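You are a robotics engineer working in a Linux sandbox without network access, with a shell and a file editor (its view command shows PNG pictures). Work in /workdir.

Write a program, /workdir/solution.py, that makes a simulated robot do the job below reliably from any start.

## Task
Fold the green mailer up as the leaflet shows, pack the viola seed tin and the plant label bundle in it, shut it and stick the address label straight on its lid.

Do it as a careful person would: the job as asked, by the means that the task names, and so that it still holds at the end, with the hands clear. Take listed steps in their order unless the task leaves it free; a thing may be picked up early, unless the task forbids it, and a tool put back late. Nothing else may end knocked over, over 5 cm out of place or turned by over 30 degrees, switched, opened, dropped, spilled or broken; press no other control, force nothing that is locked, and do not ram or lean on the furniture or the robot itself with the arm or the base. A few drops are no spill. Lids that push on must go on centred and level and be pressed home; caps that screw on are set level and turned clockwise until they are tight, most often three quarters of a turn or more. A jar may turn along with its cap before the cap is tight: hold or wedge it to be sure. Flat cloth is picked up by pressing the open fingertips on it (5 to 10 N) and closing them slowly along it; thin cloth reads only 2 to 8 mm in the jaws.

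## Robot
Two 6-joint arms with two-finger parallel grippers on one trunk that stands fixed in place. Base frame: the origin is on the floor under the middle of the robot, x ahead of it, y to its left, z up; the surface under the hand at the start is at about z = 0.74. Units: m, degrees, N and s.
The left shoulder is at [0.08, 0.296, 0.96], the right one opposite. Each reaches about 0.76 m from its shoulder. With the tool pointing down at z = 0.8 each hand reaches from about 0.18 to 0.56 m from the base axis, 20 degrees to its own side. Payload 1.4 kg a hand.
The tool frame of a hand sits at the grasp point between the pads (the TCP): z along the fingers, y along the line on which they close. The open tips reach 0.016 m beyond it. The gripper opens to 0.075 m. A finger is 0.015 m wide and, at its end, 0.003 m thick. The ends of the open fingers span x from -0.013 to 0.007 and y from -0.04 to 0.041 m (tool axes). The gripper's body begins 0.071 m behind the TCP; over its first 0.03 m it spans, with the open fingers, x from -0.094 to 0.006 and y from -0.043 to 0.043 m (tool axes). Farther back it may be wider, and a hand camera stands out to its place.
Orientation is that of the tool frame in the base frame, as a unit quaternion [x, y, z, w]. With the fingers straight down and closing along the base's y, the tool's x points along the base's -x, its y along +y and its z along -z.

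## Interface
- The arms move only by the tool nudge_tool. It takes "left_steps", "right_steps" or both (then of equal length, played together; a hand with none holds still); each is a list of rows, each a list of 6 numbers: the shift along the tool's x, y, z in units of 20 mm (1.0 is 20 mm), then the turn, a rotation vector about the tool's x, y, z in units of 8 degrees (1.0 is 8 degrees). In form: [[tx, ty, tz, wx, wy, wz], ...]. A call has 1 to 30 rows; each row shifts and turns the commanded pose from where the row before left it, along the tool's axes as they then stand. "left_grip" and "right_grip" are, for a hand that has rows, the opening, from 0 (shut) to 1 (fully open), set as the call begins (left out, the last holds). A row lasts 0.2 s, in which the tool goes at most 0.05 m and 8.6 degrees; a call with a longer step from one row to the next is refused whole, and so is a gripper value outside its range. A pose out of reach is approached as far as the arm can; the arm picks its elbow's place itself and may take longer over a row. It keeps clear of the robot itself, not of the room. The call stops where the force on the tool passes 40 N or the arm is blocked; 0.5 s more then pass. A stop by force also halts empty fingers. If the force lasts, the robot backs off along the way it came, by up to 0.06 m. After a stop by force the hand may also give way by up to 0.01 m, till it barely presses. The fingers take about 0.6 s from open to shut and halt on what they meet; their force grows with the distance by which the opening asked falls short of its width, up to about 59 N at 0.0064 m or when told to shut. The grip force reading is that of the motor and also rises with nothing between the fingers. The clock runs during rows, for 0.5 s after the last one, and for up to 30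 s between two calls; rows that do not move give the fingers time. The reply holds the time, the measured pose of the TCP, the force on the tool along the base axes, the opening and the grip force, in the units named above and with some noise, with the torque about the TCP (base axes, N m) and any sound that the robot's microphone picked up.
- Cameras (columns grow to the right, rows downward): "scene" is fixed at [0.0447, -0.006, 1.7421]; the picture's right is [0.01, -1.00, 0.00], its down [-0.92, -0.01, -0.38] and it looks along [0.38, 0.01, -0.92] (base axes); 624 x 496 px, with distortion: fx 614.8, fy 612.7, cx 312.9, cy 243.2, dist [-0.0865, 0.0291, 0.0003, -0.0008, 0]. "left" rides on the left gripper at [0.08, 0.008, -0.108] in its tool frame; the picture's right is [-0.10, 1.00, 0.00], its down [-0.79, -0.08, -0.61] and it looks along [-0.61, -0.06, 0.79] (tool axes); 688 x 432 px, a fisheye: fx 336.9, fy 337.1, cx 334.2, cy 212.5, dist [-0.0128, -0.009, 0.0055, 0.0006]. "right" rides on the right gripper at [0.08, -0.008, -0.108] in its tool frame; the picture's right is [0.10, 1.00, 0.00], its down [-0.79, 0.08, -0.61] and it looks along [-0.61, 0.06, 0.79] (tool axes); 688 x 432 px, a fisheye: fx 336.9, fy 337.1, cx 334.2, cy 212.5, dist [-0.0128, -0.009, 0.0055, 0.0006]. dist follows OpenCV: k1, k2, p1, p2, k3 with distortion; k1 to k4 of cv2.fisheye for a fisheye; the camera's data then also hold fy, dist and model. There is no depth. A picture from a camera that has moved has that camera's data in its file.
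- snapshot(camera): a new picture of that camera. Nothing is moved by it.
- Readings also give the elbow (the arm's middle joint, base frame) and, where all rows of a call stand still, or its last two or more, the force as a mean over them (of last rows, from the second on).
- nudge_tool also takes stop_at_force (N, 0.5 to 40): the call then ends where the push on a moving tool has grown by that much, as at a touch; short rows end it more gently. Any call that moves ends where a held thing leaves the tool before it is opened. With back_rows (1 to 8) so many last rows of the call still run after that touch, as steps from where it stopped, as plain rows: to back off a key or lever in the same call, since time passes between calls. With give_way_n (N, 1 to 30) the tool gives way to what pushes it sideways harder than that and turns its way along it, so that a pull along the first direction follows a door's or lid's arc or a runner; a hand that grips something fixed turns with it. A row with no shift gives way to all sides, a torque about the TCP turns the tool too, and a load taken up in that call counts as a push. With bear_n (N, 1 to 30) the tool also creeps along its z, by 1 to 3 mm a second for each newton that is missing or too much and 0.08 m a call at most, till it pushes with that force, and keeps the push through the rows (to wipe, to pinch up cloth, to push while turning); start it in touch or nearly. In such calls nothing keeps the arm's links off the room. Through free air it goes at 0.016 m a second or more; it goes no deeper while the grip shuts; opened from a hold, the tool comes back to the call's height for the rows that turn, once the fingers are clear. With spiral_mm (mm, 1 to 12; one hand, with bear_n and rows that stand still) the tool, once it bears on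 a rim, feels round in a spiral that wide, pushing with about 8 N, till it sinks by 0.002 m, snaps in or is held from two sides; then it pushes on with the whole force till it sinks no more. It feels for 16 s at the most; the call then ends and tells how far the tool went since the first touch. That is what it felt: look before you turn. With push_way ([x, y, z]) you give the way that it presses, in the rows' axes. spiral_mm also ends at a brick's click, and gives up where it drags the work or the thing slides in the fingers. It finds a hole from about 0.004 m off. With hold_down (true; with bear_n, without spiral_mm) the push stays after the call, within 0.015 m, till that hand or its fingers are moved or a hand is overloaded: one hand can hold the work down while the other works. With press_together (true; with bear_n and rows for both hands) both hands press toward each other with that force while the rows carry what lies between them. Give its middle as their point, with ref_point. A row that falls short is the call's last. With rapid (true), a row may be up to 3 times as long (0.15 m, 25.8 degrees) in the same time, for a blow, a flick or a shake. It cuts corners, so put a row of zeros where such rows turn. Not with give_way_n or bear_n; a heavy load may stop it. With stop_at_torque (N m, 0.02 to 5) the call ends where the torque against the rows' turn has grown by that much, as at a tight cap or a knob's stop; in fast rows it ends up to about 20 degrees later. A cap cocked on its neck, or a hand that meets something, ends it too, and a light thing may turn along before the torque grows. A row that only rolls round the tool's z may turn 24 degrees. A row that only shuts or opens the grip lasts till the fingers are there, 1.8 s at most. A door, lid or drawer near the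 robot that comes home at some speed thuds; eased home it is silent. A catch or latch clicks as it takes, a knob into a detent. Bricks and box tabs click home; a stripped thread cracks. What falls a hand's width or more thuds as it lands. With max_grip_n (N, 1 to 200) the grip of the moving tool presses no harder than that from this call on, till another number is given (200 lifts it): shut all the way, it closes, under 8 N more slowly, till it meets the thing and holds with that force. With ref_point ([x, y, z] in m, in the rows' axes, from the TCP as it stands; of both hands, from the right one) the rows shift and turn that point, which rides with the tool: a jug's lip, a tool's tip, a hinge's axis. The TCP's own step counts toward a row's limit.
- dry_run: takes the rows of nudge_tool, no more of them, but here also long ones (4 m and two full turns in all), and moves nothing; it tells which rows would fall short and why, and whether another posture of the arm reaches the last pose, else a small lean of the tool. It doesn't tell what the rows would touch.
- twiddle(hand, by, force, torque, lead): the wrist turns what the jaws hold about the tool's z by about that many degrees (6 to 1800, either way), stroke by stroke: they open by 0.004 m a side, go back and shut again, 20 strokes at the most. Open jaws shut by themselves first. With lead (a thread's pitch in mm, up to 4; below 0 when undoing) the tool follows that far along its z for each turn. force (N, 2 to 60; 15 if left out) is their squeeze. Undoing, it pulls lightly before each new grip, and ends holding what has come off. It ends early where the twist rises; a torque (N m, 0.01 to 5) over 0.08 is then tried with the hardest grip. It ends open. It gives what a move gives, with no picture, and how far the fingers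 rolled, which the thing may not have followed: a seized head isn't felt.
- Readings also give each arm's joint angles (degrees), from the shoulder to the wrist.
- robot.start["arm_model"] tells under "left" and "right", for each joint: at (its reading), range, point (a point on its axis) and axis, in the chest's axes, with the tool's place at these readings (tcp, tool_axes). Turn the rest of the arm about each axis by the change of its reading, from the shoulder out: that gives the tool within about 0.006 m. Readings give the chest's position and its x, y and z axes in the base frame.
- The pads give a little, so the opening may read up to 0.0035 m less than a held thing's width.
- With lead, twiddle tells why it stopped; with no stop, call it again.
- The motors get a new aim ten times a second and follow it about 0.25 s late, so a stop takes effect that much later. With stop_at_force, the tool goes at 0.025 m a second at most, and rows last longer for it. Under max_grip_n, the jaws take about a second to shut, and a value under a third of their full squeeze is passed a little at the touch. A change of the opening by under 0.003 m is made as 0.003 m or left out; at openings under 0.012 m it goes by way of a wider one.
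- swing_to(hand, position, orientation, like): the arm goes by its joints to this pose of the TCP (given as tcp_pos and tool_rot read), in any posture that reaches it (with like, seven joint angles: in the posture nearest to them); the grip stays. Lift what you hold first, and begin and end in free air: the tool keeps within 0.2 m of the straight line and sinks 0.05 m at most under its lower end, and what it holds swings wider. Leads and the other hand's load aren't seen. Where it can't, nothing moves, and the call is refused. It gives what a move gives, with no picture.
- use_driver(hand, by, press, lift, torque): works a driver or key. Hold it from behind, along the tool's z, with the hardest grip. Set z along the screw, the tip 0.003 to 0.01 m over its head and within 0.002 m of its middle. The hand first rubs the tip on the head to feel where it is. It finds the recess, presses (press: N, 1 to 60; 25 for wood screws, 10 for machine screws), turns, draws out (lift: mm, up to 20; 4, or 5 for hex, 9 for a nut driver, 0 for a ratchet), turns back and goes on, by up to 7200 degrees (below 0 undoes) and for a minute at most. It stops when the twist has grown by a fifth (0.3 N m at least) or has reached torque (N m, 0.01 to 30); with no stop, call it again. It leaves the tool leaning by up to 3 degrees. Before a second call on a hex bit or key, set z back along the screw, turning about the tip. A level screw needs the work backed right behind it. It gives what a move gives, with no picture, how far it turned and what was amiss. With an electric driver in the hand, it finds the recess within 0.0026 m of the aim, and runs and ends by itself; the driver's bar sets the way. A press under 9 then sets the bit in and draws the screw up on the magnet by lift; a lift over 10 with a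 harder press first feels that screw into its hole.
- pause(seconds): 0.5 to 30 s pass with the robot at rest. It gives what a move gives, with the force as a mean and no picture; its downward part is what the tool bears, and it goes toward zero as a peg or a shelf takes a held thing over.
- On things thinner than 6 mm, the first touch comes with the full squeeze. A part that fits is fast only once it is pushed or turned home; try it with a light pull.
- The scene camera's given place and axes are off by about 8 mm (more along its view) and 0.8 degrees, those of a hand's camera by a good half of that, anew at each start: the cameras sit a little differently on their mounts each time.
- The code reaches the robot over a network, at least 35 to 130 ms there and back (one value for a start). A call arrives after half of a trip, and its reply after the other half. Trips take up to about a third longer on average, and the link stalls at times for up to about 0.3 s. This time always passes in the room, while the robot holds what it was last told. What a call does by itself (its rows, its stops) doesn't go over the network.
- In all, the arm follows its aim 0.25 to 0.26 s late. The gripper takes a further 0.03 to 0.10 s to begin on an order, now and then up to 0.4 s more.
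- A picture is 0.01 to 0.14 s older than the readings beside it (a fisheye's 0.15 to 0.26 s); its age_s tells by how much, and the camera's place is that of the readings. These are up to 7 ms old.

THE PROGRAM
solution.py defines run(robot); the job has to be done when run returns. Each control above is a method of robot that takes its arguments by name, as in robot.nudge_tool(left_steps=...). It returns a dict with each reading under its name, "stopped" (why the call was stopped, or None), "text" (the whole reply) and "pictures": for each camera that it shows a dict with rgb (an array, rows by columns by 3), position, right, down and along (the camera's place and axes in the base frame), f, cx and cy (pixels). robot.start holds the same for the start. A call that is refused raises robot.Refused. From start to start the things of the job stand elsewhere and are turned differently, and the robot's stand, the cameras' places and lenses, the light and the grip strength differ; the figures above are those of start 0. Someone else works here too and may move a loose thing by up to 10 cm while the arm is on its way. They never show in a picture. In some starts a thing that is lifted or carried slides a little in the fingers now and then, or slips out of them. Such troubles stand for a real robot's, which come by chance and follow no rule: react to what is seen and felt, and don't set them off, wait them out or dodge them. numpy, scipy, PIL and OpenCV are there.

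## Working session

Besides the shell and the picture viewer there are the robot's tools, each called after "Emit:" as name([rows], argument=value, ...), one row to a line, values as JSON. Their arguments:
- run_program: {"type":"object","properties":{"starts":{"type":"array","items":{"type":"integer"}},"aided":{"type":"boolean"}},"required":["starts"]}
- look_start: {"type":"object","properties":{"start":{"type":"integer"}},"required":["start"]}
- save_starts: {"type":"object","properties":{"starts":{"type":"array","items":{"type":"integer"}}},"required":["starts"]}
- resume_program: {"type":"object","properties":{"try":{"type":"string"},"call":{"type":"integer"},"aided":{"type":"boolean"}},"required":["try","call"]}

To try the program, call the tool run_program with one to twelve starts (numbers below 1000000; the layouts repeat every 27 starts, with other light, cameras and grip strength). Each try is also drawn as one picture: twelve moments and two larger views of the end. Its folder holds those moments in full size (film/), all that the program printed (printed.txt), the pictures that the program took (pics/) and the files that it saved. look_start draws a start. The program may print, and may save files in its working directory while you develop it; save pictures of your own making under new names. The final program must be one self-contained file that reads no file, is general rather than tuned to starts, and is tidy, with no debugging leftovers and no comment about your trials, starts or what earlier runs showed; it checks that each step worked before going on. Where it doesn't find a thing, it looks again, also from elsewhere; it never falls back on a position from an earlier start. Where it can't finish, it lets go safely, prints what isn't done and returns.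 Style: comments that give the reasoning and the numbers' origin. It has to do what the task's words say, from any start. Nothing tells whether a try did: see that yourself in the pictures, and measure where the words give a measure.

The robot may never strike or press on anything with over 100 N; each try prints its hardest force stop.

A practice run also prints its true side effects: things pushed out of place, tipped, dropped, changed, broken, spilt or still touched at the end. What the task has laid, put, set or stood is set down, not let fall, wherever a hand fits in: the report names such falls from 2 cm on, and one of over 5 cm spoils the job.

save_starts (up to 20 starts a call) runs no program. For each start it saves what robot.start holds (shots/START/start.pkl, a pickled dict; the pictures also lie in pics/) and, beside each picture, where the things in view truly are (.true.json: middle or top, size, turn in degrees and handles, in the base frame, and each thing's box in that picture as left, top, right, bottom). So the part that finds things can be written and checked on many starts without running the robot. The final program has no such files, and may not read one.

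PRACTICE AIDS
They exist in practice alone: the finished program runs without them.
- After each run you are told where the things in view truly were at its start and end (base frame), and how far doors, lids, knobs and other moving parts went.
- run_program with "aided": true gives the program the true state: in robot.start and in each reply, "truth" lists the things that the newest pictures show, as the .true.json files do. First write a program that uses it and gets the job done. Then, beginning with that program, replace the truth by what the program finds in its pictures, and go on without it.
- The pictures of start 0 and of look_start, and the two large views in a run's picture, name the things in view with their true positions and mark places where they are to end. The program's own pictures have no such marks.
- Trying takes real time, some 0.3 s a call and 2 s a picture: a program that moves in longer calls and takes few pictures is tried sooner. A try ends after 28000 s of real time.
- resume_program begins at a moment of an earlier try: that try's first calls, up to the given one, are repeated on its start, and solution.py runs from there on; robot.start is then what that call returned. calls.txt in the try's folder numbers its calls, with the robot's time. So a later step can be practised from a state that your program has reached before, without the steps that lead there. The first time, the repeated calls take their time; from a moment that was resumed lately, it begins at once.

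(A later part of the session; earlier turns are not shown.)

```bash
cd /workdir; cat src/8_pack.py
```

```text
# ---------------------------------------------------------------------------- packing and shutting

# The fingers thicken to 15 mm at the rim's height and the upright lid leaves the wrist little
# room. So the tin goes to the back with the hand leaning away from the lid, and the bundle before it.
BERTHS = {TIN: (vec(15, -10, 0), 14), BUNDLE: (vec(-25, -5, 0), -3)}
# The hand's lean along the thing. Quite upright, it could only just reach over the tray.
PITCH_COSTS = {10: 0, 20: 10, 35: 25, 0: 25}
GRIP_HEIGHT = 7  # of the fingertips above the thing's underside
IN_THE_JAWS = 0.45  # with the fingers beside it, a thing only correlates by about 0.65
LANE = 265  # the v at which a hand, turned any way, passes the lid's wing
SHUT = 83  # the pictures put a shut lid at 85 to 89 degrees, and one that has sprung up under 80

Grip = namedtuple('Grip', 'thing frame point turn pitch')


def on_lid(lid, turn, force=0, off=0):
    return To(spot('lid', TUCK_U - 29, 10, -off, back=90, lid=lid), turn, -force * Z)


class Packer(Folder):
    """From the finished tray to the shut box."""

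    def __init__(self, robot):
        super().__init__(robot)
        self.grip = None
        self.sweeps = {arm.name: 0 for arm in self.arms}  # of each wing
        self.catches = 0  # how often a wing has caught on its side wall

    def grip_for(self, thing, frame):
        """A grip across a thing that is in reach and clear of the mailer."""
        arm, card = self.left, self.mailer.dots()
        options = []
        for pitch, roll, flip in grid(list(PITCH_COSTS), (0, -12, 12, -24, 24), (0, 180)):
            turn = about(Z, flip) @ about(X, roll) @ leaning(pitch, 0)
            q = arm.joints_at(To(GRIP_HEIGHT * Z, turn), frame)
            centres, radii = arm.balls(q)
            room = (np.minimum(norm(centres[:, None] - card).min(1), self.room.clearance(centres)) - radii).min()
            room = min(room, arm.chest_room(chest_guards(*arm.told_pose(q))))
            spare = min(leeway(q).min(), leeway(arm.joints_at(To(-85 * turn[:, 2], turn), frame)).min() + 8)
            cost = PITCH_COSTS[pitch] + 1.2 * abs(roll) + 5 * max(0, 14 - spare) + 3 * max(0, 15 - room) - spare / 10
            options.append((cost, Grip(thing, frame, GRIP_HEIGHT * Z, turn, pitch)))
        return min(options, key=lambda option: option[0])[1]

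    def by_the_lane(self, end, turn, height):
        """A way for the left hand round the lid's wing; it turns while it is well clear."""
        start = self.at(self.left)
        if norm((end - start)[:2]) < 40 and norm(rotvec_of(self.mailer.frame[1] @ turn @ self.left.aim[1].T)) < 0.5:
            return []
        return [To(vec(start[0], max(start[1], LANE), height)), To(vec(end[0], max(end[1], LANE), height), turn)]

    def carrier(self):
        """The hand that has a thing in it. The pads give a little, so the opening reads up to 3.5 mm short."""
        if self.grip and (self.grip.thing is LABEL or abs(self.left.gap + 1 - self.grip.thing.width) < 4):
            return self.hand_for(self.grip.thing)
        return None

    def put_back(self):
        """Set down what is in the hand where it was taken from."""
        arm, grip = self.carrier(), self.grip
        self.go(arm, To(grip.point + 100 * Z, grip.turn), To(grip.point + 15 * Z), To(grip.point, rows=4), frame=grip.frame)
        self.go(arm, To(rows=3), To(grip.point - 70 * grip.turn[:, 2]), frame=grip.frame, gap=min(OPEN, arm.gap + 20))
        self.grip = None

    def pick(self, thing):
        arm, gap, grips = self.left, min(OPEN, thing.width + 22), []

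        def approach(frame):
            grips.append(self.grip_for(thing, frame))
            origin, axes = self.mailer.frame
            turn = axes.T @ frame[1] @ grips[-1].turn
            above = (frame[0] - origin) @ axes + GRIP_HEIGHT * Z - 90 * turn[:, 2]
            self.go(arm, *self.by_the_lane(above, turn, 105), To(above, turn), gap=gap, stride=35, still=AT_REST)

        frame = self.hover(thing, approach)
        grip = grips[-1]._replace(frame=frame)
        # With a sideways lean, one open finger hangs lower than the other.
        low = max(GRIP_HEIGHT, 2 + gap / 2 * abs(grip.turn[2, 1]))
        self.go(arm, To(low * Z - 25 * grip.turn[:, 2], grip.turn), To(low * Z, rows=4), frame=frame, still=1)
        self.go(arm, To(GRIP_HEIGHT * Z, rows=3), frame=frame, gap=0, squeeze=25, still=4)
        seen = locate(thing, self.picture(arm.name), frame, 60)
        self.mark(f'gripped score {seen.score:.2f} {seen.shift} {seen.yaw:.0f}')
        self.check(seen.score > IN_THE_JAWS and abs(seen.shift[0]) < 12, f'the {thing.name} is not in the middle of the jaws')
        self.grip = grip
        self.check(self.carrier(), f'the jaws missed the {thing.name}')

    def stow(self, thing, pitch):
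        """It is carried just high enough to pass over what lies about, and lifted beside the tray."""
        arm, (berth, lean) = self.left, BERTHS[thing]
        turn = about(Y, -lean) @ leaning(0, -pitch, -90)
        # The lower edge of the tilted thing meets the floor first.
        seat = berth + (THICKNESS + GRIP_HEIGHT + thing.width / 2 * abs(np.sin(np.radians(lean)))) * Z
        # From above, that edge clears the 64 mm walls by 20 mm, of which the arm's sag may take 10.
        above, beside = seat + 86 * about(Y, -lean) @ Z, vec(-10, 195, 44)
        start = self.at(arm)
        if start[1] > 110 or start[0] > 60:
            self.go(arm, To(vec(*start[:2], max(start[2], 44))), *self.by_the_lane(beside, turn, 44), To(beside, turn), stride=25)
            self.check(self.carrier(), f'the {thing.name} slipped from the jaws')
            self.go(arm, To(vec(*beside[:2], above[2])), still=AT_REST // 2)
            self.look()
        self.go(arm, To(above, turn), stride=25, still=AT_REST // 2)
        seen = self.sight_at(thing, [self.picture(arm.name)], self.at(arm) - GRIP_HEIGHT * Z, 40, about(Y, -lean))
        self.mark(f'above score {seen.score:.2f} {seen.shift} {seen.yaw:.0f}')
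        slid = seen.shift[1] * Y * (seen.score > IN_THE_JAWS)
        self.go(arm, To(above - slid), To(0.17 * above + 0.83 * seat - slid), To(seat - slid - 1 * Z, rows=4), stride=10, still=1)
        self.mark('seated')
        self.check(self.carrier(), f'the {thing.name} slipped from the jaws')
        self.check(self.at(arm)[2] < seat[2] + 19, f'the {thing.name} did not go down into the tray')
        self.go(arm, gap=thing.width + 5.5, still=3)
        if thing is TIN:  # a little higher the rear finger is above it, and the front one can push it home
            self.go(arm, To(seat - slid + 6 * Z, rows=2), still=1)
            self.go(arm, To(vec(0, berth[1], 13), rows=4), tip=finger(-21), gap=42, still=1)
            self.mark('pushed')
            self.go(arm, To(vec(-7, berth[1], 16), rows=3), tip=finger(-21), gap=thing.width + 5.5 if self.carrier() else None)
        self.grip = None
        self.go(arm, To(above), stride=12, still=1)

    def in_tray(self, thing, pictures):
        seen = self.sight_at(thing, pictures, THICKNESS * Z, 45)
        self.mark(f'score {seen.score:.2f} {seen.shift}')
        return seen

    def leave_tray(self, arm):
        self.go(arm, To(vec(-20, 150, 110)))
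        self.ready(arm)
        self.look()

    def push_tin_home(self, arm):
        """Against the back wall its middle is at u = 24; short of 18 it lies in the bundle's berth."""
        for _ in range(2):
            score, _, (u, v, _), _ = self.in_tray(TIN, self.pictures)
            if score < 0.6 or u > 18:
                return
            start, turn = vec(max(u - 38, -34), np.clip(v, -25, 25), 12), leaning(0, -10, -90)
            end = vec(-4, *start[1:])
            self.go(arm, To(vec(-20, 150, 110), turn), To(start + 80 * Z), gap=0, stride=25)
            self.go(arm, To(start), To(end, about(Y, -12) @ turn, rows=5), stride=10, still=1)
            self.mark('pushed')
            self.go(arm, To(end - 6 * X), To(end + vec(-20, 0, 85)), stride=12)
            self.leave_tray(arm)

    def pack(self, thing):
        """One that has slipped from the jaws may have landed in the tray."""
        arm = self.left
        if self.carrier() or self.in_tray(thing, self.pictures).score < thing.sure:
            if not self.carrier():
                pitch = min(10, self.grip_for(thing, self.room.places[thing]).pitch)
                self.place_for(Packer.stow, {(thing, pitch): 0}, reaching_in=True)
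                self.pick(thing)
            self.stow(thing, self.grip.pitch)
            from_above = self.picture(arm.name)
            self.leave_tray(arm)
            self.check(self.in_tray(thing, [from_above]).score > 0.5, f'the {thing.name} does not show in the tray')
        if thing is TIN:
            self.push_tin_home(arm)
        self.loose.remove(thing)
        del self.room.places[thing]

    def fold_tuck(self, arm, farthest=145):
        """Pinched from the side and rolled over its crease; a push would only shut the lid."""
        self.hold_side(self.other(arm))
        now, approach = self.angles(arm), unit(vec(0.02, 1, 0.25))

        def on_tuck(angle, away=0):
            angles = dict(back=now['back'], lid=now['lid'], tuck=angle)
            point, turn = jaws_on('tuck', TUCK_U + 33, 55, approach, -1, **angles)
            # Beyond a right angle, a push on the flap no longer bends the lid.
            return To(point + away * approach, turn, np.interp(angle, (85, 115), (0, 7)) * facing('tuck', **angles))

        halfway = To(vec(20, 180, 230), pointing(-unit(vec(0, 1, 1.2)), -X))
        # The wrist's roll ends short of an unfolded flap, so the jaws begin 20 degrees on.
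        first = max(20, now['tuck'])
        self.go(arm, halfway, on_tuck(now['tuck'], 60)._replace(turn=on_tuck(first).turn), gap=44, stride=30)
        self.go(arm, To(on_tuck(now['tuck']).point), stride=12, still=1)
        self.pinch(arm, 40, on_tuck(first)._replace(rows=4), between=(1, 10))  # held askew, it reads thicker
        self.expect(arm, lid=4, tuck=70)
        self.go(arm, *[on_tuck(a) for a in np.linspace(first, farthest, 14)[1:]], still=1)
        self.hold_still(arm, 15)
        self.go(arm, *[on_tuck(a) for a in np.linspace(farthest, 0.58 * farthest, 7)[1:]])
        self.go(arm, To(rows=2), on_tuck(0.58 * farthest, 60), gap=26)
        self.go(arm, halfway._replace(point=vec(0, 200, 190)), READY, stride=30)
        self.leave_side(self.other(arm))
        self.confirm(arm, tuck=52)

    def start_wing(self, arm):
        """Its heel clears the side wall by 1 mm, and not at all once a push has bent the lid forward.
        So the first part of the turn is made in the jaws, with the lid held back."""
        def turned(wing, lid):
            angles = dict(back=90, lid=lid, wing=wing)
            return To(*jaws_on('wing', 170, 104, folded('wing', angles)[1] @ vec(0.65, 0.75, 0), **angles))

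        self.grip_wing(arm, 40)
        self.expect(arm, wing=35, lid=0)
        self.go(arm, *[turned(a, -9) for a in (0, 15, 30, 45, 60)], turned(66, 0), stride=6, still=1)
        self.hold_still(arm, 8)
        self.go(arm, turned(40, 5), stride=6)
        self.let_go(arm, 30, 60)
        self.ready(arm)
        self.confirm(arm, wing=10)

    def fold_wing(self, arm):
        """It should come to rest at a right angle: under 85 degrees its edge lands on the side wall,
        and beyond 100 it is in the tuck flap's way. So each further sweep goes just a little farther."""
        farthest = 151 + 6 * min(self.sweeps[arm.name], 2)
        self.hold_side(self.other(arm))
        if self.angles(arm)['wing'] < 30:
            self.start_wing(arm)
        now = self.angles(arm)

        def behind(angle, share=1.0, off=4):
            # The lid gives some degrees under the push.
            angles = dict(back=now['back'], lid=now['lid'] + 4 * share * np.cos(np.radians(angle)), wing=angle)
            return To(spot('wing', 166, WING_V + 40, -off, **angles), leaning(np.interp(angle, (0, 150), (-5, 38)), -50),
                      4 * share * facing('wing', **angles))

        # The finger is 20 mm wide at its end, and the lid's lean is only known to 5 degrees.
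        start, clear = behind(10, 0, 26), behind(80, 0, 20).point
        self.go(arm, To(vec(10, 200, 150), start.turn), To(start.point + vec(3, 45, 30)), start, gap=0, still=1)
        self.expect(arm, wing=92)
        self.go(arm, *[behind(a) for a in np.linspace(25, farthest, 13)], still=1)
        self.mark('wing')
        self.wait(15)
        self.sweeps = {**self.sweeps, arm.name: self.sweeps[arm.name] + 1}
        self.go(arm, *[behind(a, (a - 85) / (farthest - 85)) for a in np.linspace(farthest, 85, 5)], To(clear, push=0),
                To(clear + vec(-10, 70, 30)), READY)
        self.leave_side(self.other(arm))
        self.confirm(arm, wing=87 if self.sweeps[arm.name] < 2 else 82)

    def tuck_in(self, arm):
        """The flap only clears the front wall when bent beyond 106 degrees. One fingertip presses on
        it and so brings the lid down; the other then comes on the lid, and the fork holds the corner bent."""
        now = self.angles(arm)

        def on_tuck(lid, tuck, lean, force=0, off=0, rows=2):
            return To(spot('tuck', TUCK_U + 25, 10, -off, back=now['back'], lid=max(lid, now['lid']), tuck=tuck),
                      leaning(lean, -10, -90), -force * Z, rows)

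        def front(gap):
            return vec(3, -gap / 2 - 1, 16)

        def rear(gap):
            return vec(3, gap / 2, 16)

        lid, tuck = now['lid'], now['tuck']
        self.go(arm, To(vec(0, 170, 220), leaning(6, -10, -90)), on_tuck(lid, tuck, 6, 0, 35, None), on_tuck(lid, tuck, 6, 0, 8),
                tip=front(40), gap=40, stride=30)
        self.go(arm, on_tuck(lid, tuck, 6), on_tuck(lid, max(tuck, 88), 6, 3), on_tuck(lid + 2, 100, 6, 6),
                on_tuck(lid + 7, 108, 6, 8.5), tip=front(40), still=1)
        self.mark('press')
        self.go(arm, *[on_tuck(max(a, lid + 10), *rest) for a, *rest in ((20, 108, 6, 7), (32, 103, 6, 5), (43, 100, 8, 4))],
                tip=front(40), still=1)
        self.mark('43')
        self.go(arm, on_tuck(48, 120, 17, 3.5, rows=3), tip=front(28), gap=28, still=2)
        self.mark('fork')
        self.go(arm, on_tuck(60, 120, 26, 3, rows=3), tip=front(28), still=1)
        self.mark('60')
        # A free lid keeps the hand up by 5 to 14 mm. To force one that is held up would crush the
        # flap's crease, whose spring is all that keeps the lid shut.
        if self.at(arm)[2] > self.aimed_at(arm)[2] + 17 and self.catches < 2:
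            self.catches += 1
            raise Trouble('a wing caught on its side wall')
        for gap in (28, 22, 16):  # a flap that has landed on the wall's top keeps the hand up, and is bent more
            self.go(arm, on_tuck(74, 118, 34, 3, rows=3), tip=front(28), gap=gap, still=1)
            self.mark('in')
            if inside := self.at(arm)[2] < self.aimed_at(arm)[2] + 11:
                break
        self.check(inside, 'the tuck flap did not clear the front wall')
        # Let go now, the lid would spring up again. So the rear finger stays on it while the hand
        # turns upright, which lifts the front finger out. Once that is above the wall the jaws
        # open wide, or else the corner may stay wedged in them.
        self.go(arm, on_lid(78, leaning(34, -10, -90), 3)._replace(rows=2), on_lid(79, leaning(17, -10, -90), 5),
                tip=rear(34), gap=34, still=1)
        self.mark('half')
        self.go(arm, on_lid(79, leaning(8, -10, -90), 5)._replace(rows=2), on_lid(79, leaning(-4, -10, -90), 5),
                tip=rear(52), gap=52, still=1)
        self.mark('upright')
        self.press_home(arm, leaning(-4, -10, -90), rear(52))

    def press_home(self, arm, turn, tip):
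        """The flap's friction on the front wall then keeps the lid shut."""
        self.expect(arm, lid=91, tuck=88)
        self.go(arm, on_lid(90, turn, 5)._replace(rows=5), on_lid(90, turn, 10)._replace(rows=3), tip=tip, still=1)
        self.mark('pressed')
        self.wait(15)
        self.go(arm, on_lid(90, turn), on_lid(90, turn, off=60), READY, tip=tip)
        self.confirm(arm, lid=SHUT)

    def press_lid(self, arm):
        lid, turn = self.angles(arm)['lid'] + self.angles(arm)['back'] - 90, leaning(8, -5)
        self.go(arm, on_lid(lid, turn, off=50), on_lid(lid, turn, off=8), gap=0)
        self.press_home(arm, turn, TIP)

    def shut(self, arm):
        if self.angles(arm)['lid'] < 64:
            widest = min(self.arms, key=lambda hand: self.angles(hand)['wing'])
            if self.angles(widest)['wing'] < 85 + 3 * self.catches:
                self.fold_wing(widest)
            self.tuck_in(arm)
        else:
            self.press_lid(arm)
        self.lock(arm, wing=90, wing_r=90, tuck=88)
```

```bash
cd /workdir; cat src/9_label.py src/A_job.py; cat hv.py
```

```text
# ---------------------------------------------------------------------------- the label

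LABEL_PLACE = vec(-1, 19, 61)  # on the shut lid as the leaflet shows it, in the right hand's mirrored frame
LOOSE_LABEL = LABEL._replace(height=0)  # off its feeder
LABEL_END = vec(-LABEL.length / 2, 0, LABEL.height)  # the end that hangs over the feeder
# Ways to hold it: turned between the pads, and with the hand rolled over, which brings the wrist to
# its end over the lid and so costs more. lean is the hand's at the lid: turned by 30 degrees, it
# has to be steeper, or the fingers' thick side rests on the lid's edge.
Hold = namedtuple('Hold', 'twist flip lean cost')
HOLDS = (Hold(0, 0, 62, 0), Hold(15, 0, 62, 1.5), Hold(-15, 0, 62, 3), Hold(30, 0, 50, 4.5),
         Hold(-15, 180, 62, 8), Hold(0, 180, 62, 10))
# From that end: above it, before it, on it, and three points of the way up.
PEEL = [LABEL_END + vec(u, 0, z) for u, z in ((-20, 60), (-10, 4), (15, 2), (12, 15), (7, 40), (0, 90))]


def on_label(lean, hold):
    """The right hand's jaws, one above the other, for a label that lies along u."""
    return leaning(lean, 0, -90) @ about(Y, hold.twist) @ about(Z, hold.flip)


class Labeller(Packer):
    """The address label, from its feeder onto the lid."""

    def __init__(self, robot):
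        super().__init__(robot)
        self.hold = HOLDS[0]

    def cost_of(self, hold):
        """What a hold lacks at the feeder, in degrees from the joints' ends and mm from the trunk.
        A wall stands at the table's right end, so the arm had better not stick out far either."""
        arm = self.right
        postures = [arm.joints_at(To(point, on_label(42, hold)), self.room.places[LABEL]) for point in PEEL]
        room = min(arm.chest_room(chest_guards(*arm.told_pose(q))) for q in postures)
        out = max((radii - centres[:, 1]).max() for centres, radii in map(arm.balls, postures))
        return hold.cost + max(0, 10 - leeway(np.array(postures)).min()) + max(0, 10 - room) + max(0, out - 555) / 3

    def peel(self):
        """Pinch the end that hangs over the feeder and lift the label off from that end."""
        arm, turn, (above, before, on, *way_up) = self.right, on_label(42, self.hold), PEEL

        def approach(frame):
            self.check(self.cost_of(self.hold) < min(map(self.cost_of, HOLDS)) + 10, 'the feeder was moved')
            self.go(arm, To(above, turn), frame=frame, gap=34, stride=35, still=AT_REST)

        frame = self.hover(LABEL, approach)
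        self.go(arm, To(before, turn), frame=frame, stride=10)
        # The feeder's edge is only 8 mm beyond the fingertips. Jaws that catch it try again less deep;
        # those that slide off it are stopped as if they had lost something, but do have the label.
        for back in (0, 5, 9):
            self.go(arm, To(on - back * turn[:, 2]), frame=frame, gap=34, stride=10, still=2)
            with suppress(Trouble):
                self.pinch(arm, 20, between=(-1, 2))
            if arm.gap < 2:
                break
        self.check(arm.gap < 2, 'the jaws caught the feeder')
        self.grip = Grip(LABEL, frame, on, turn, 42)
        self.go(arm, *map(To, way_up), frame=frame, stride=10, still=1)

    def lay(self, hold):
        """The far end touches first; the rest is lowered about it, so that it cannot land askew."""
        arm, free, aside = self.right, LABEL.length / 2 - PEEL[2][0], 0  # free is the length beyond the fingertips

        def held(slope, off=-1):
            return To(LABEL_PLACE + vec(LABEL.length / 2, aside, off) - free * about(Y, slope) @ X,
                      on_label(np.interp(slope, (18, 37), (hold.lean, 58)), hold))

        self.go(arm, To(vec(0, 150, 175), on_label(50, hold)), stride=25, still=AT_REST // 2)
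        self.look()
        self.go(arm, held(37, 45), held(37, 12), stride=25, still=1)
        picture, middle = self.picture('scene'), MIRROR @ held(37, 12).point + (free - LABEL.length / 2) * about(Y, 37) @ X
        seen = self.sight_at(LOOSE_LABEL, [picture], middle, 25, about(Y, 37))
        self.mark(f'score {seen.score:.2f} {seen.shift} {seen.yaw:.1f}')
        if seen.score < 0.7 and self.notice(LABEL, [picture], 130):
            self.grip = None
            raise Trouble('the label stayed on its feeder')
        if seen.score > 0.7 and abs(seen.yaw) < 25:  # it may have slid or swivelled between the pads
            hold = hold._replace(twist=hold.twist + seen.yaw)
            aside = seen.shift[1] - (free - LABEL.length / 2) * np.sin(np.radians(seen.yaw))
            free += 0.8 * seen.shift[0]
            self.go(arm, held(37, 12), still=1)
        self.go(arm, held(37), stride=4, still=1)
        self.mark('touch')
        self.go(arm, *map(held, (28, 18, 10, 4)), stride=4, still=1)
        self.mark('down')

    def let_go_of_label(self):
        """The glue holds on to the lower finger. So the left hand sticks the far end down, against
        swivelling, and then pins the middle."""
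        far, middle = (MIRROR @ LABEL_PLACE + vec(u, 4, 0) for u in (31, 12))
        self.go(self.left, To(vec(20, 120, 160), leaning(-5, -30, -90)), To(far + 40 * Z), To(far + 8 * Z), gap=0)
        self.go(self.left, To(far, rows=3), To(push=-8 * Z, rows=3), To(rows=2), To(far + 14 * Z, push=0, rows=3),
                To(middle + 14 * Z), To(middle, rows=4), To(push=-8 * Z, rows=3))
        self.mark('pinned')
        start = self.aimed_at(self.right) + 6 * leaning(self.hold.lean, 0, -90)[:, 1]
        self.go(self.right, To(start, rows=2), gap=12, still=2)
        self.grip, self.loose = None, []
        self.go(self.right, To(start - 35 * X), stride=4)
        self.mark('out')
        self.go(self.right, To(start + vec(-40, 20, 40)))
        self.unpin(self.left, READY)
        self.go(self.right, READY)

    def rub_label(self):
        arm = self.right
        for u, v in ((15, 18), (15, -18), (33, 0), (-10, 0), (-33, 0), (-33, -20), (-33, 20)):
            point = LABEL_PLACE + vec(u, v, 0)
            self.go(arm, To(point + 18 * Z, leaning(12, -10)), To(point, rows=4), To(push=-5 * Z, rows=2), To(rows=1),
                    To(point + 18 * Z, push=0, rows=2), gap=0)
        self.ready(arm)

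    def stick(self):
        if LABEL in self.loose:
            self.lay(self.hold)
            self.let_go_of_label()
        self.rub_label()

    def inspect(self):
        """The label has to show on the lid, wholly within it and straight, and the lid has to be shut."""
        self.confirm(self.right, lid=SHUT)
        seen = self.sight_at(LOOSE_LABEL, self.pictures, MIRROR @ LABEL_PLACE, 40)
        self.mark(f'score {seen.score:.2f} {seen.shift} {seen.yaw:.1f}')
        if seen.score < 0.6:
            self.loose.append(LABEL)
            raise Trouble('the label does not show on the lid')
        # The lid is 104 mm deep, which leaves the label 10 mm at either end.
        if abs(seen.yaw) > 5 or abs(seen.shift[0]) > 10:
            print(f'Not well done: the label is {abs(seen.yaw):.0f} degrees askew and {norm(seen.shift):.0f} mm off its place.')

    def label(self):
        if LABEL in self.loose and not self.carrier():
            self.notice(LABEL, self.pictures, 130)
            self.hold = min(HOLDS, key=self.cost_of)
            self.mark(f'hold {HOLDS.index(self.hold)}')
            self.place_for(Labeller.stick, {(): 0})
            self.peel()
        self.stick()
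        self.inspect()


# ---------------------------------------------------------------------------- the whole job

NOMINAL = (400, 0, 0)
POSE_TICKS = np.arange(260, 471, 10), np.arange(-195, 196, 15), np.arange(-36, 37, 4)
POSES, POSE_SHAPE = grid(*POSE_TICKS), tuple(map(len, POSE_TICKS))
# The room wanted at each joint's ends, and how much a degree less counts. A straight elbow has no
# reach left for a push; a wrist at its end merely holds the hand askew, which does no harm up to 30 degrees.
EASY_LOW, EASY_HIGH = JOINT_LOW + np.radians([5, 5, 15, 5, 5, 0]), JOINT_HIGH - np.radians([5, 5, 3, 5, 5, 0])
JOINT_WEIGHT = vec(1, 1, 0.35, 0.5, 0.5, 0.15)


def placed(points, poses):
    """Points of the mailer at its nominal pose, with the mailer at each of these poses."""
    axes = Rotation.from_euler('z', poses[:, 2:], degrees=True).as_matrix()
    return (points - flat_frame(*NOMINAL)[0]) @ axes.transpose(0, 2, 1) + (poses * [1, 1, 0] + TABLE_Z * Z)[:, None]


def thinned(rows, step):
    """One row from each cell of that size."""
    return np.unique(np.rint(rows / step), axis=0, return_index=True)[1]


def cell_of(poses):
    cells = np.rint((poses - POSES[0]) / [ticks[1] - ticks[0] for ticks in POSE_TICKS]).astype(int)
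    return np.ravel_multi_index(np.moveaxis(cells, -1, 0), POSE_SHAPE, mode='clip')


def steps_from(pose, free):
    """How many cells away each pose is, going through free ones only."""
    steps = np.full(POSE_SHAPE, np.inf)
    steps.flat[cell_of(pose)] = 0
    for _ in range(60):
        steps = np.minimum(steps, np.where(free.reshape(POSE_SHAPE), ndimage.minimum_filter(steps, 3) + 1, np.inf))
    return steps.ravel()


class Rehearsal(Labeller):
    """Goes through a step without the robot, to tell what it would be like with the mailer elsewhere."""

    def __init__(self, job, step, *arguments):
        self.__dict__.update(job.__dict__)
        self.left, self.right = self.arms = copy(job.left), copy(job.right)
        self.mailer, self.notes = Mailer(NOMINAL, job.mailer.angles), {arm: [] for arm in self.arms}
        self.card = [self.mailer.dots()]
        self.move({arm: [READY._replace(push=0)] for arm in self.arms}, gap=OPEN / 2)
        step(self, *[getattr(self, a.name) if isinstance(a, Arm) else a for a in arguments])

    def move(self, paths, frame=None, tip=TIP, gap=None, **_):
        for arm, steps in paths.items():
            arm.gap = arm.gap if gap is None else gap
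            for step in steps:
                end, tool, arm.push = arm.goal(step, frame or self.mailer.frame, arm.mirror @ tip)
                arm.aim = tcp, _ = end - tool @ arm.mirror @ tip, tool
                arm.q = arm.joints_for(tcp, tool)
                fingers = [[x, side * (arm.gap / 2 + y), z, r] for x, y, z, r in FINGER_BALLS for side in (-1, 1)]
                balls = np.vstack([fingers, HAND_BALLS])
                balls[:, :3] = tcp + balls[:, :3] @ tool.T
                self.notes[arm].append((tcp, tool, balls, chest_guards(*arm.command(arm.q, arm.push, arm.mirror @ tip))))

    def look(self, *_):
        self.mailer, self.expected = self.mailer.with_angles(**self.expected), {}
        self.card.append(self.mailer.dots())

    def picture(self, camera):
        pass

    def sight_at(self, *_):
        return Sighting(1, None, np.zeros(3), 0)

    def press_side(self, arm):
        pass

    def call(self, control, **arguments):
        return {'stopped': None}

    def check(self, ok, complaint):
        pass

    def costs(self, poses, reaching_in=False):
        """For each pose, the sum of the squares of what is lacking in reach and in room."""
        if len(poses) > 600:  # in batches, to spare memory
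            return np.concatenate([self.costs(part, reaching_in) for part in np.array_split(poses, 20)])
        card, elbow_room = np.vstack(self.card), 55 * reaching_in
        card = card[thinned(card, 22)]
        lacks = [0.5 * (22 + elbow_room - self.room.clearance(placed(card, poses), elbow_room).min(1)),
                 0.5 * (10 + self.room.lookup(self.room.outside, placed(self.mailer.edges[0, :4, 0], poses)).max(1))]
        turns, standing = Rotation.from_euler('z', poses[:, 2:], degrees=True).as_matrix(), KDTree(self.card[0])
        for arm, notes in self.notes.items():
            tcps, tools, balls, guards = map(np.array, zip(*notes))
            some = thinned(np.c_[tcps, 150 * tools.reshape(-1, 9)], 30)
            hand = placed(tcps[some], poses), turns[:, None] @ tools[some]
            q, motor = arm.joints_for(*hand), arm.motor(*hand)
            beyond = np.degrees(np.maximum(EASY_LOW - q, q - EASY_HIGH)).max(1)
            lacks += list((JOINT_WEIGHT * beyond + 0.5 * np.maximum(beyond - 32, 0)).T)
            lacks.append(0.5 * (14 - arm.chest_room(placed(guards[some].reshape(-1, 3), poses).reshape(len(poses), -1, 4, 3)).min(1)))
            balls = balls.reshape(-1, 4)
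            balls = balls[thinned(balls, 16)]
            for room in ((self.room.clearance(placed(balls[:, :3], poses)) - balls[:, 3]).min(1),
                         self.room.clearance(motor).min(1) - MOTOR_RADIUS):
                lacks.append(0.5 * (10 - room) + 0.5 * np.maximum(-room, 0))  # a real knock counts double
            # Where the motor stands depends on the way to the shoulder, so it may meet the upright lid.
            beside_lid = (motor - (poses * [1, 1, 0] + TABLE_Z * Z)[:, None]) @ turns + self.mailer.frame[0]
            lacks.append(0.5 * (4 + 11 * reaching_in + MOTOR_RADIUS - standing.query(beside_lid, distance_upper_bound=50)[0].min(1)))
            pressing = balls[balls[:, 2] < TABLE_Z + 12, :3]
            lacks.append(0.5 * (15 + self.room.lookup(self.room.outside, placed(pressing, poses)).max(1, initial=-99)))
        self.lacks = np.maximum(lacks, 0)
        return (self.lacks ** 2).sum(0)


class Job(Labeller):

    def __init__(self, robot):
        super().__init__(robot)
        self.done = []

    def place_for(self, step, options, reaching_in=False):
        """Shift the mailer to where that step has reach and room enough, unless it has so here.
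        options are the arguments that the step may be given, each with a cost of its own; the best
        of them is returned."""
        for thing in self.loose:
            self.notice(thing, self.pictures, 130)
        self.room.update(self.pictures)
        needs, costs = [(Rehearsal(self, step, *option), extra) for option, extra in options.items()], None
        for patience in (9, 30, 80, np.inf):  # each further shift has to be worth more
            staying = [need.costs(self.mailer.pose[None], reaching_in)[0] + extra for need, extra in needs]
            self.planned(needs[np.argmin(staying)][0], self.mailer.pose, reaching_in)
            if min(staying) < patience:
                break
            if costs is None:  # a shift misses by about a cell, so the neighbours count too
                costs = np.min([ndimage.uniform_filter(need.costs(POSES, reaching_in).reshape(POSE_SHAPE), 3) + extra
                                for need, extra in needs], 0).ravel()
            if not self.shift(costs, min(staying) - patience):
                break
        return list(options)[np.argmin(staying)]

    def shift(self, costs, limit):
        """To the pose that costs least, round what is in the way; not if that costs over the limit."""
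        ways = self.ways_to_shift()
        trials = [Rehearsal(self, *way, vec(*NOMINAL)) for way in ways]
        at_end = np.array([trial.costs(POSES) for trial in trials])
        card = trials[0].card[0][thinned(trials[0].card[0], 22)]
        room = self.room.clearance(placed(card, POSES)).min(1)
        free = room >= min(18, room[cell_of(self.mailer.pose)])
        away = steps_from(self.mailer.pose, free)
        costs = costs + at_end.min(0) / 2 + (away / 9) ** 2 + norm((POSES - NOMINAL) / (40, 60, 16)) ** 2
        goal = POSES[costs.argmin()]
        if costs.min() > limit + 3:
            return False
        to_go = steps_from(goal, free) + norm((POSES - goal) / (100, 100, 30))
        for _ in range(3):
            here = self.mailer.pose
            straight = free[cell_of(here + np.linspace(0.15, 1, 12)[:, None, None] * (POSES - here))].all(0)
            efforts = at_end + [trial.costs(here[None]) for trial in trials]
            best = np.where(straight, to_go + np.sqrt(at_end.min(0)) / 10, np.inf).argmin()
            self.planned(None, POSES[best], goal)
            way, *how = ways[efforts[:, best].argmin()]
            way(self, *how, POSES[best])
            if to_go[best] < 2:
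                break
        return True

    def planned(self, *_):
        pass

    def report(self, text):
        print(text)

    def room_at(self, arm, step):
        centres, radii = arm.balls(arm.joints_at(step, self.mailer.frame))
        return (self.room.clearance(centres) - radii).min()

    def withdraw(self):
        """Take the push out, let go of the card and draw the hands back along their fingers, then
        out to the sides. A hand that cannot go yet tries again once the other has gone."""
        for arm in self.arms:
            arm.resync(arm.sent)
        for arm in 2 * sorted(self.arms, key=lambda arm: arm is self.carrier()):
            try:
                self.move({hand: [To(rows=4)] for hand in self.arms})
                point, turn = arm.local(arm.aim, self.mailer.frame, TIP)
                if point[2] < 100 or point[1] < 150 and point[2] < 230:
                    ways = [To(point - back * turn[:, 2] + up * Z) for back, up in ((70, 10), (50, 40), (30, 70))]
                    self.go(arm, To(rows=2), max(ways, key=lambda way: min(15, self.room_at(arm, way))), stride=12,
                            gap=None if arm is self.carrier() else min(OPEN, arm.gap + 14))
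                u, v, z = self.at(arm)
                self.go(arm, To(vec(u, max(v, READY.point[1]), max(z, 100))))
            except Trouble as trouble:
                self.report(f'While backing off: {trouble}.')
                arm.resync(arm.sent)

    def back_off(self):
        """After a mishap the creases may be anywhere, so it takes a good look."""
        if self.room is None:
            return self.park(*self.arms)
        self.withdraw()
        for arm in self.arms:
            self.settle(arm)
        self.look(*self.side_views(*[arm for arm in self.arms if arm is not self.carrier()]), unsure=True)

    def give_up(self):
        if self.room is not None:
            self.withdraw()
            if self.carrier():
                self.put_back()
        self.park(*self.arms)

    def attempt(self, title, step, options, tries=5):
        for count in range(tries):
            try:
                if count:
                    self.back_off()
                if step in (Job.survey, Job.pack, Job.label):  # these see to the mailer's place themselves
                    step(self, *next(iter(options)))
                else:
                    step(self, *self.place_for(step, options))
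                self.done.append(title)
                return
            except Trouble as trouble:
                self.report(f'While trying to {title}: {trouble}.')
        raise Trouble(f'{tries} tries to {title} failed')

    def steps(self):
        """Each with the arguments that it may be given: where there is a choice, either hand."""
        left, right = {(self.left,): 0}, {(self.right,): 0}
        either, now = {**left, **right}, {arm: self.angles(arm) for arm in self.arms}
        open_sides = {(arm,): 0 for arm in self.arms if arm.own('outer') not in self.locked}
        begun = {(arm,): 0 for arm, in open_sides if now[arm]['top'] + now[arm]['inner'] > 12}
        # A wing that was prised up is flattened again by the hand that folds the back wall by it.
        by_wing = {(arm,): 40 * (now[self.other(arm)]['wing'] > 12) for arm in self.arms}
        return [('find everything', Job.survey, {(): 0}),
                ('lift the back wall', Job.lift_back_wall, by_wing),
                ('fold the back wall', Job.overfold_back_wall, by_wing),
                ('fold the front wall', Job.fold_front_wall, either),
                ('fold the right ears', Job.fold_ears, right),
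                ('fold the left ears', Job.fold_ears, left),
                ('fold one side wall', Job.fold_side, begun or open_sides),
                ('fold the other side wall', Job.fold_side, open_sides),
                ('pack the seed tin', Job.pack, {(TIN,): 0}),
                ('pack the label bundle', Job.pack, {(BUNDLE,): 0}),
                ('fold the tuck flap', Job.fold_tuck, either),
                ('fold the left wing', Job.fold_wing, left),
                ('fold the right wing', Job.fold_wing, right),
                ('shut the lid', Job.shut, either),
                ('stick on the label', Job.label, {(): 0})]

    def finish(self):
        try:
            while len(self.done) < len(self.steps()):
                self.attempt(*self.steps()[len(self.done)])
            print('The mailer is folded, packed, shut and labelled.')
        except (Trouble, ArithmeticError, ValueError, cv2.error) as trouble:
            print(f'Giving up: {trouble}. Not done:', ', '.join(title for title, *_ in self.steps() if title not in self.done))
            with suppress(Trouble):
                self.give_up()


def run(robot):
    Job(robot).finish()
"hv.py run step thing n1 n2 ...: the sighting in the hand pictures of these calls"
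import sys,glob,os,json,pickle
from harness import *
from dev import tile,save as sv
run,step,thing=sys.argv[1:4];thing=globals()[thing]
d=glob.glob(f'/workdir/runs/{run}*')[0]
job=Job.__new__(Job);job.__dict__.update(pickle.load(open(f'{d}/s{step}.ck','rb'))[0])
cam=job.hand_for(thing).name
fs=sorted(glob.glob(f'{d}/pics/*_{cam}.png'),key=lambda f:int(os.path.basename(f).split('_')[0]))
L=[(m,r) for name,k,r,m in pickle.load(open(d+'/logs.pkl','rb')) if name=='snapshot' and k['camera']==cam];fs=fs[-len(L):]
def pic(n):
    f=fs[[m for m,_ in L].index(n)];j=json.load(open(f[:-3]+'json'));j=j.get('camera',j);j['rgb']=cv2.imread(f)[...,::-1].copy();return job.picture(cam,j),j['rgb']
if __name__=='__main__':
  ims=[];print('known',job.room.places[thing][0],np.degrees(np.arctan2(*job.room.places[thing][1][1::-1,0])).round())
  for m,r in L:
    if int(sys.argv[4])<=m<=int(sys.argv[5]):
        p,rgb=pic(m);s=locate(thing,p,flat_frame(*job.room.places[thing][0][:2],0),140)
        print(m,round(float(s.score),2),s.frame[0],round(s.yaw,1),[(t['centre'],t['yaw']) for t in r.get('truth',[]) if t['name']==thing.name]);ims.append(cv2.resize(rgb,(516,324)))
  sv(tile(ims[:6],3))
```

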